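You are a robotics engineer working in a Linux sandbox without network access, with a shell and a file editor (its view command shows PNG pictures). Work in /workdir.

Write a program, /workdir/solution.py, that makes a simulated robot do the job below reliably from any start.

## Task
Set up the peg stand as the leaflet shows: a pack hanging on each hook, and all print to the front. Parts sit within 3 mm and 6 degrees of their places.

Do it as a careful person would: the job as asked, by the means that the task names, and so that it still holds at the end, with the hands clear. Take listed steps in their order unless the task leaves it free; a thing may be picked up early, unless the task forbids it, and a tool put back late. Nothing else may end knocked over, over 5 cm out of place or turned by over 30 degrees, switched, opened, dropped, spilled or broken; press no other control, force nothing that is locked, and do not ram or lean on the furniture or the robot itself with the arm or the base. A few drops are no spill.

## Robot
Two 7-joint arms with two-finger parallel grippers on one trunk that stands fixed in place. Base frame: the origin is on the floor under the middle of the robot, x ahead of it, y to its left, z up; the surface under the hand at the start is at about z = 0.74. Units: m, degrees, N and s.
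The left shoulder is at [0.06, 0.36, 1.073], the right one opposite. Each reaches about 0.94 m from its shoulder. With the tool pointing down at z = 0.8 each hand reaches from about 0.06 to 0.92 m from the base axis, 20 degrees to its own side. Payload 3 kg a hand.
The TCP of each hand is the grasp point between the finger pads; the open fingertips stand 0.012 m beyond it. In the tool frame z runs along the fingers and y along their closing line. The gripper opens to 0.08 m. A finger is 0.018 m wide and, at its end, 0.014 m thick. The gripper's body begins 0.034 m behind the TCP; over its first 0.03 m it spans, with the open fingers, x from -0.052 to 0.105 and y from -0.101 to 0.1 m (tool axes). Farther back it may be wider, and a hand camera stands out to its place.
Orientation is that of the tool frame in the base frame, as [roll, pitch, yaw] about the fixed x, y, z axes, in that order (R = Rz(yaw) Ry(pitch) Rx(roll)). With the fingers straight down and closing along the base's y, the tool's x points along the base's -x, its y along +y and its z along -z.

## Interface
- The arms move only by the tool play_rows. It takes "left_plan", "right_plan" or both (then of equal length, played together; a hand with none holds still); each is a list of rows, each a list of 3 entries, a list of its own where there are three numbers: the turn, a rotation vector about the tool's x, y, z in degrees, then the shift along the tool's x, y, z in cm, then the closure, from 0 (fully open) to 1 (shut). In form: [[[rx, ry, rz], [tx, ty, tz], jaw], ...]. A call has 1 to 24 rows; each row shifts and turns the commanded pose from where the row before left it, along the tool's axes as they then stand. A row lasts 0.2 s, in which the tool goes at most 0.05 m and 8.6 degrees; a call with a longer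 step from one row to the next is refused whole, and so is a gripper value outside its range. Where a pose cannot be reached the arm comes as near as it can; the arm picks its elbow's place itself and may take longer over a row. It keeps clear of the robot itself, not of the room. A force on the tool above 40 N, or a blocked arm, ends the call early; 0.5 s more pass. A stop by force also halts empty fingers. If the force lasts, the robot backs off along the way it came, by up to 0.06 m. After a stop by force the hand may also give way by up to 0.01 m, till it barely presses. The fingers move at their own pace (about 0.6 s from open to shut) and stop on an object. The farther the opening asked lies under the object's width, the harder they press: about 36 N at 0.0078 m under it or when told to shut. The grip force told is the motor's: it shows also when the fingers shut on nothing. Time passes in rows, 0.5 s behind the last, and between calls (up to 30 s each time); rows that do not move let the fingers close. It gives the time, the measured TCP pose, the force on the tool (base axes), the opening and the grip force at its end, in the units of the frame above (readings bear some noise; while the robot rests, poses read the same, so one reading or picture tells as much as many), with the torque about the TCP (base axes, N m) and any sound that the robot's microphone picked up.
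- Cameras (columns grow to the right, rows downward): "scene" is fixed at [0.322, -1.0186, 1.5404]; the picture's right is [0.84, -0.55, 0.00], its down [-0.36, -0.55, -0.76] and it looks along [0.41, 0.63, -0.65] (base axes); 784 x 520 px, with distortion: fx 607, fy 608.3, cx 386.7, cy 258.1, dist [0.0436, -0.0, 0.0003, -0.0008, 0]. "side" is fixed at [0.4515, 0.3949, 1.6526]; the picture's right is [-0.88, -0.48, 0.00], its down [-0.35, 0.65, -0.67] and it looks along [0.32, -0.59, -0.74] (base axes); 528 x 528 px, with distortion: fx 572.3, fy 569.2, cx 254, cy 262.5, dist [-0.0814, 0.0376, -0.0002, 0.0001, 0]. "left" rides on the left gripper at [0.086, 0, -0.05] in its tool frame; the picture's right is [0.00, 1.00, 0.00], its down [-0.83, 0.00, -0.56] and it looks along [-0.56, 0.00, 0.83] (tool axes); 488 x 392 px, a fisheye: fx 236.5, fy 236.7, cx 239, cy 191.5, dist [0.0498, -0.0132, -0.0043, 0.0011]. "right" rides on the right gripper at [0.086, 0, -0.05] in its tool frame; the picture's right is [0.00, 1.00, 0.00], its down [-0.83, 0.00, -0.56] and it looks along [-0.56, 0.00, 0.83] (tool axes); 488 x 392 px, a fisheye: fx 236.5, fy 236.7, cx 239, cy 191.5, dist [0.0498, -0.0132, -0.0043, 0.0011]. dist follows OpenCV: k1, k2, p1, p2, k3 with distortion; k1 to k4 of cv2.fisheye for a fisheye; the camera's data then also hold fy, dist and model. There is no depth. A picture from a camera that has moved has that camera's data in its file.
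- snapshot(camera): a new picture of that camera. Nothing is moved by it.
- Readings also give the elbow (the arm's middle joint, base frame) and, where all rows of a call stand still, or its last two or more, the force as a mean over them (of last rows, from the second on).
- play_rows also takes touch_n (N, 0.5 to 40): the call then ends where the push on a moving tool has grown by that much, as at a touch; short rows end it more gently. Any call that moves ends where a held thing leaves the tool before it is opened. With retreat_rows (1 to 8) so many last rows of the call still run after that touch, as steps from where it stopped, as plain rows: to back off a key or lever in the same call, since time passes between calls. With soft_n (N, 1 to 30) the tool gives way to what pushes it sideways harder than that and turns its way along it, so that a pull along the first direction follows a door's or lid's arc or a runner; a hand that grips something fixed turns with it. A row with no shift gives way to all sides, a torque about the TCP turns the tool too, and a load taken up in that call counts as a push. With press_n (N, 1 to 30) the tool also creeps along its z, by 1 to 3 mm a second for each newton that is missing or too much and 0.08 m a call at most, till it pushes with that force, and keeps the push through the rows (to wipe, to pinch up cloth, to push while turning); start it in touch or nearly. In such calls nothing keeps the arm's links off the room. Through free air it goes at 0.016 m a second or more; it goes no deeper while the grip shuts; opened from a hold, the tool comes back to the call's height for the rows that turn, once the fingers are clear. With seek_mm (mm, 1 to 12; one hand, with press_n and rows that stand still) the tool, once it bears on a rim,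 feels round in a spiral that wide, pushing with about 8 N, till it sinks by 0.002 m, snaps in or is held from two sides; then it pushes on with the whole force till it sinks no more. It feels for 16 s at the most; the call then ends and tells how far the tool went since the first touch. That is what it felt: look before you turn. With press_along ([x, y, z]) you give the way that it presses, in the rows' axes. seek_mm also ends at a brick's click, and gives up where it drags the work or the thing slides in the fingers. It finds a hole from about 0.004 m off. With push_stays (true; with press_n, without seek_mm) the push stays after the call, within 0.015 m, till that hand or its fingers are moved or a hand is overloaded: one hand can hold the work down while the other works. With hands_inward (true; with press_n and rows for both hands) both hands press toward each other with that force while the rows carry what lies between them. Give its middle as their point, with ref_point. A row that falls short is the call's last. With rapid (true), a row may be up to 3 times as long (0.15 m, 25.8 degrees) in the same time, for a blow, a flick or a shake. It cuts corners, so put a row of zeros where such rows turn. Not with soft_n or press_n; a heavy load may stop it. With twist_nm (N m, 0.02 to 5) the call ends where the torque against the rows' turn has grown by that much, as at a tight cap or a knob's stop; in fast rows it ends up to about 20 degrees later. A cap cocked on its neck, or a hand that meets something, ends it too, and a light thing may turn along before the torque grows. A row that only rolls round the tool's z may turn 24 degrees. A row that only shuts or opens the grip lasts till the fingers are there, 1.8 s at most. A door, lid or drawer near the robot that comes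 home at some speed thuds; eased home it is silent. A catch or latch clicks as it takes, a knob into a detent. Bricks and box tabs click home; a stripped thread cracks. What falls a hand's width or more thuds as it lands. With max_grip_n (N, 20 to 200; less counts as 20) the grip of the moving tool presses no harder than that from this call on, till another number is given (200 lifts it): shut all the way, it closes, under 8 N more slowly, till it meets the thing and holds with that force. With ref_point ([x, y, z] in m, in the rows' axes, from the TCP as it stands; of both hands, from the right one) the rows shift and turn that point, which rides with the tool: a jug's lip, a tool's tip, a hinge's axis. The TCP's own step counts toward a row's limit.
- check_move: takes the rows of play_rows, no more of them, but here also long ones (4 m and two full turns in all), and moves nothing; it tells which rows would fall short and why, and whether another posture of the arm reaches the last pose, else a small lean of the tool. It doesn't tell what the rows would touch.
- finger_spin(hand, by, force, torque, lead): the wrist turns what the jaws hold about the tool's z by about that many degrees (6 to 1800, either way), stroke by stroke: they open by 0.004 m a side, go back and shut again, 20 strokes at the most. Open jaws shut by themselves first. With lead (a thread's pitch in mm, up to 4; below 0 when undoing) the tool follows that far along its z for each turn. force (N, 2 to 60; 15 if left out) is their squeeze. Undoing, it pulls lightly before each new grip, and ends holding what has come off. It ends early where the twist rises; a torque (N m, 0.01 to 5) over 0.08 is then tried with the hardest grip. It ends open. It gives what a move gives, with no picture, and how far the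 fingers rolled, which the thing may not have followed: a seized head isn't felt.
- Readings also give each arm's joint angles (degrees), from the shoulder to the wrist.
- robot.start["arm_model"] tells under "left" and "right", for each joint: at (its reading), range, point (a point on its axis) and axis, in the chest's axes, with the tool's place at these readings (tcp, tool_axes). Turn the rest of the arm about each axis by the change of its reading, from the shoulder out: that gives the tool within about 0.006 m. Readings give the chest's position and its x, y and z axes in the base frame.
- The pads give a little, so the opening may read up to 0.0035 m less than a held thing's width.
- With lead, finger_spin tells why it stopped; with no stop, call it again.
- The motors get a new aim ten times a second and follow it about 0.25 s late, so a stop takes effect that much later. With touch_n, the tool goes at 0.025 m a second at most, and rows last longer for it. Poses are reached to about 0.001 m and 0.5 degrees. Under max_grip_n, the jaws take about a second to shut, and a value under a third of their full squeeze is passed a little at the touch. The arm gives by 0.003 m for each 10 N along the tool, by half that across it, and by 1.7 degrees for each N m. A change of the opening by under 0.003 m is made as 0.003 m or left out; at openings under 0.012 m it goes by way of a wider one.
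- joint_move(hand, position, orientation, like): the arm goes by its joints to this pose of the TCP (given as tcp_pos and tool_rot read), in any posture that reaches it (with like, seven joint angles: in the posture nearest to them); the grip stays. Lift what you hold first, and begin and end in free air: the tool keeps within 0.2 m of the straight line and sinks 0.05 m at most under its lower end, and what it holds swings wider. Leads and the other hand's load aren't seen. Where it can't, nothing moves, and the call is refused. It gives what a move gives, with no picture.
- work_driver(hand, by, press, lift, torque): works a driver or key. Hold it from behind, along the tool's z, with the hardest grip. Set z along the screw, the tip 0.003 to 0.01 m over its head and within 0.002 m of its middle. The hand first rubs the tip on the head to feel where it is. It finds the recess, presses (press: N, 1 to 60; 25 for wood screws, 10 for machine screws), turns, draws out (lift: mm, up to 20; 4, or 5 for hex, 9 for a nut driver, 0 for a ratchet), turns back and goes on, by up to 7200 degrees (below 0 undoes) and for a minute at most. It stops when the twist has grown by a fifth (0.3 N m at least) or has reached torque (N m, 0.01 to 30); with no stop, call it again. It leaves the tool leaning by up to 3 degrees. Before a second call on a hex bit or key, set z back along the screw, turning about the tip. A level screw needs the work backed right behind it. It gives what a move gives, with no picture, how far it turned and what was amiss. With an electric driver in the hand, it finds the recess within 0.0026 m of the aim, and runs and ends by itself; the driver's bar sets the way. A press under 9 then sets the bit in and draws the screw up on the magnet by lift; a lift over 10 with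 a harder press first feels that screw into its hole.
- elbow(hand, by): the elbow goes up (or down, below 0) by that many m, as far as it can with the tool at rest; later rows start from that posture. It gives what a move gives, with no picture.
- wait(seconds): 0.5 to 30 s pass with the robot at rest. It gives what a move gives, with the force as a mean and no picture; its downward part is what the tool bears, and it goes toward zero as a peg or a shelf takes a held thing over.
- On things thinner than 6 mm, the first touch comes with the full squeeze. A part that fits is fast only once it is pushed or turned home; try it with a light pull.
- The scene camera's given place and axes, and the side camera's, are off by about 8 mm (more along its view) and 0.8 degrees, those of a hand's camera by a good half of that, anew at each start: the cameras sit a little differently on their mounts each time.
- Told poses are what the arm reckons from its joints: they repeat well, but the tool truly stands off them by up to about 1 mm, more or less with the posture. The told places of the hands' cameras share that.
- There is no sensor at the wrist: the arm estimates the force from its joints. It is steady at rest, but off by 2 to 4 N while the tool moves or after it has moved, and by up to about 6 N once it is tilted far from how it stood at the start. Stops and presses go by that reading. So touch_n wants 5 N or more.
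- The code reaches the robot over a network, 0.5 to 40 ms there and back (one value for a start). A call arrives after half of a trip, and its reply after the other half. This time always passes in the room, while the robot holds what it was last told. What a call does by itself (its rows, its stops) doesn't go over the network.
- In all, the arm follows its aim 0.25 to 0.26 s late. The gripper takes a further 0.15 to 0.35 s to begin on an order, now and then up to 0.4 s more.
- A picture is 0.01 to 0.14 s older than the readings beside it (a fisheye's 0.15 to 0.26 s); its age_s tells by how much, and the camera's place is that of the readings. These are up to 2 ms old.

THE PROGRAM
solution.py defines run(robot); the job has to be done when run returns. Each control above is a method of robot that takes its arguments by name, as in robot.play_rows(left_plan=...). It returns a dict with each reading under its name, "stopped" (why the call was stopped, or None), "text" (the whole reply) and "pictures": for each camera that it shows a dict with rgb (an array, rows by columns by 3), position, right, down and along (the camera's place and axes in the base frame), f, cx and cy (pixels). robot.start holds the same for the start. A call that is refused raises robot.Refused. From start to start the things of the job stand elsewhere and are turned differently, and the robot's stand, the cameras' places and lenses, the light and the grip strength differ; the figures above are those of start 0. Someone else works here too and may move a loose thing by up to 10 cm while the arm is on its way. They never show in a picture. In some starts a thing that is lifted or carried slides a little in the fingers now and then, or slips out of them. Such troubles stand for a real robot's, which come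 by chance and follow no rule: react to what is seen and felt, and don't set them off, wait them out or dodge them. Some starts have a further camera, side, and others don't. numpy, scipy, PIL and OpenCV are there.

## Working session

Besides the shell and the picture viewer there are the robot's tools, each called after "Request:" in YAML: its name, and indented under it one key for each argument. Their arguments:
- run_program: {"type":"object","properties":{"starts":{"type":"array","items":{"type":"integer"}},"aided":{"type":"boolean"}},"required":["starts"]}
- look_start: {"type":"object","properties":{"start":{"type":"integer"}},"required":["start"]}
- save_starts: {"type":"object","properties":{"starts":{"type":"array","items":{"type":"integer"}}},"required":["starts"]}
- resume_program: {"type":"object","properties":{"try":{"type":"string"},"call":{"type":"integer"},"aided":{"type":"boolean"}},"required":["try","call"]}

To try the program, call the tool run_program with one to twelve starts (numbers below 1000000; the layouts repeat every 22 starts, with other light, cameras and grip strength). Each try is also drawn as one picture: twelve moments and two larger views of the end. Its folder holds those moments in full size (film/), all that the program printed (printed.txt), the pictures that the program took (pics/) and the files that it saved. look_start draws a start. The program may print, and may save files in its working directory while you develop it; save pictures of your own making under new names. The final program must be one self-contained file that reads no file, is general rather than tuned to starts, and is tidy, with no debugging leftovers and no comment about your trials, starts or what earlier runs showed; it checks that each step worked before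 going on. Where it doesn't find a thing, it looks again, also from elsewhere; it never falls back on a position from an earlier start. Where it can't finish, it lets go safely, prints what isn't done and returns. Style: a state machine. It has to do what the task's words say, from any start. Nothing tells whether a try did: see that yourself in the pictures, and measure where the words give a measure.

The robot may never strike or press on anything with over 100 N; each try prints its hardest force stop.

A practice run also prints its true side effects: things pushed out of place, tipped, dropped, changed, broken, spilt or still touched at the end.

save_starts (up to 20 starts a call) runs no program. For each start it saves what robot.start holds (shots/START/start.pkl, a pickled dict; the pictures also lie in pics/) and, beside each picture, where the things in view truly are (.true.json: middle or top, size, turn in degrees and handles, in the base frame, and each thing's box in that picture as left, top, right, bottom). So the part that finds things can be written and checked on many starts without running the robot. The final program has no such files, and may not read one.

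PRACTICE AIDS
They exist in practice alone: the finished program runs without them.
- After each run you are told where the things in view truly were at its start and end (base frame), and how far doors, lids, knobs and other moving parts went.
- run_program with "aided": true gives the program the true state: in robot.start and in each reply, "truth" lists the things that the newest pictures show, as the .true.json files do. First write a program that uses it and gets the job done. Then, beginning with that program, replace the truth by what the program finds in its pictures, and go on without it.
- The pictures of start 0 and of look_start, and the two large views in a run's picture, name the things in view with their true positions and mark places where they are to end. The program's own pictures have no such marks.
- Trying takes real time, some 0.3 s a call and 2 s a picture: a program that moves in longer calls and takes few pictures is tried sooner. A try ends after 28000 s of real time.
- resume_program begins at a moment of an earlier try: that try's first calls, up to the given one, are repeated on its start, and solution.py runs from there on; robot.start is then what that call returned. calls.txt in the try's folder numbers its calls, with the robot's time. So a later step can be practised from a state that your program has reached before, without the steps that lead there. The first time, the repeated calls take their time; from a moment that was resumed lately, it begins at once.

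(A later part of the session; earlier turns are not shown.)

View /workdir/runs/061_start254/film.png

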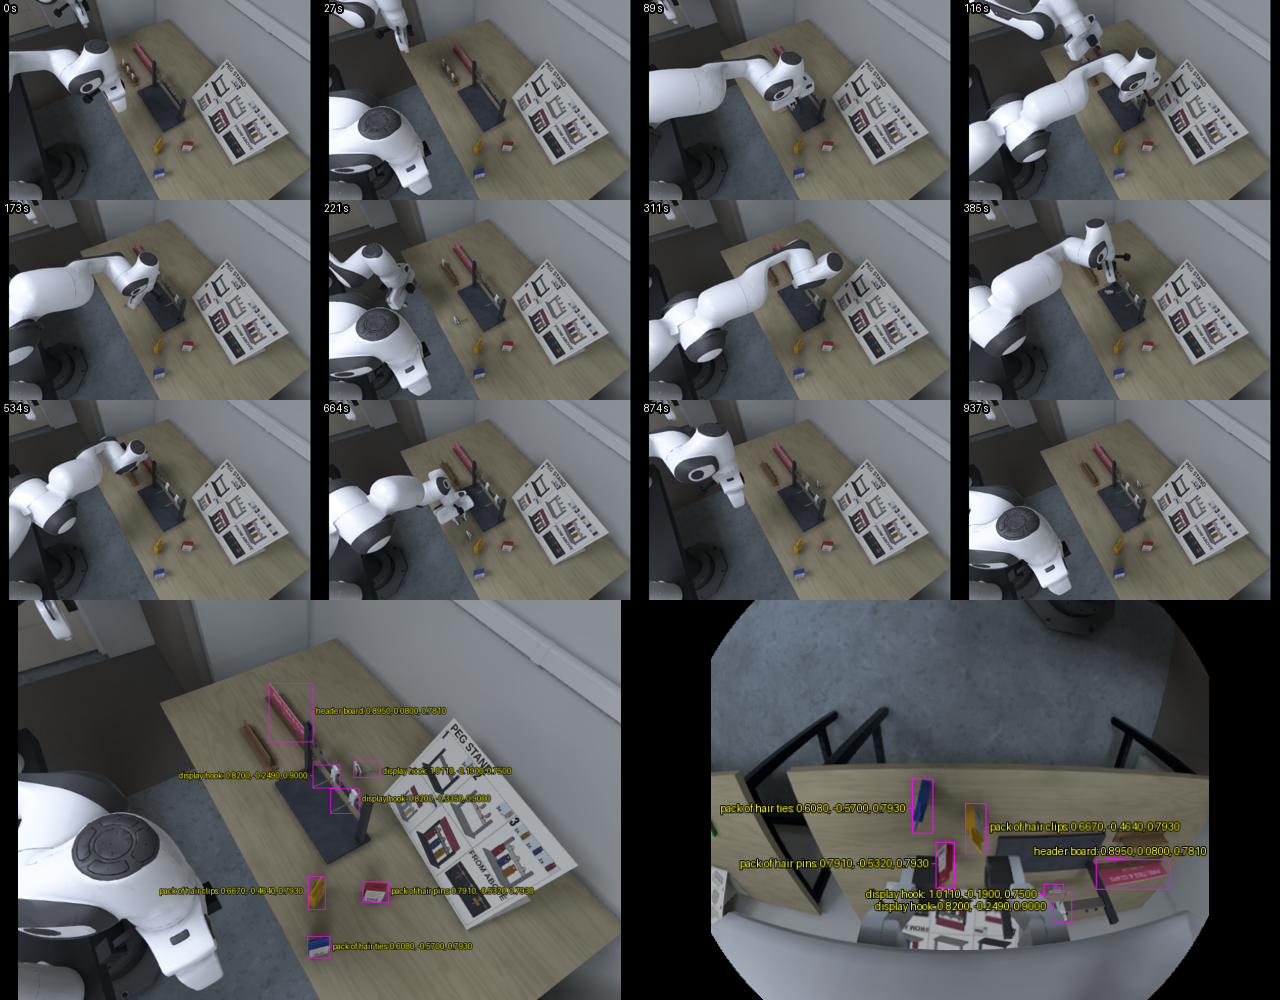

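```bash
cd /workdir && cmp solution.py bak/final_i.py && echo same-as-tried; head -22 solution.py; grep -n "#" solution.py | grep -v "# ----" | cut -c1-130; grep -c "slipped" runs/06[01]_*/printed.txt | grep -v ":0"; grep -l "slid in" runs/06[01]_*/printed.txt
```

```text
same-as-tried
"""Set up the peg stand: hooks on the bar, a pack on each hook, the header in the posts.

Every thing is found and measured by fitting its shape to the hand cameras' pictures.
A planner chooses grasps, set-downs and hand-overs, and a state machine runs the steps,
checks each one and goes back where a thing has moved, slid or fallen.

Poses are 4 x 4 matrices in the base frame, in metres. A thing's own axes are: x towards
its back, y to its left as the robot faces its front, z up.
"""
import itertools
import math
from collections import Counter, namedtuple
from enum import Enum

import cv2
import numpy as np
from scipy import ndimage
from scipy.linalg import block_diag
from scipy.spatial.transform import Rotation

MM = 0.001
DEG = math.pi / 180
25:BATCH = 200  # so many poses are tested at a time, which bounds the memory needed
1461:# way: the thing's poses from where it rests to where it is free; lean: how far the hand is askew to it
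2112:        if thing in self.scene.hooks:  # between the fingers a hook shows too little of itself to tell its distance
2362:            except Exception as trouble:  # a failed step, a refused call or a fit that broke down
2441:        if plans > USUAL_PLANS:  # the steps may be going round in a circle
runs/060_start241/printed.txt:2
runs/061_start247/printed.txt:1
runs/061_start251/printed.txt:6
runs/061_start254/printed.txt:4
runs/061_start255/printed.txt:5
runs/060_start241/printed.txt
runs/061_start246/printed.txt
```

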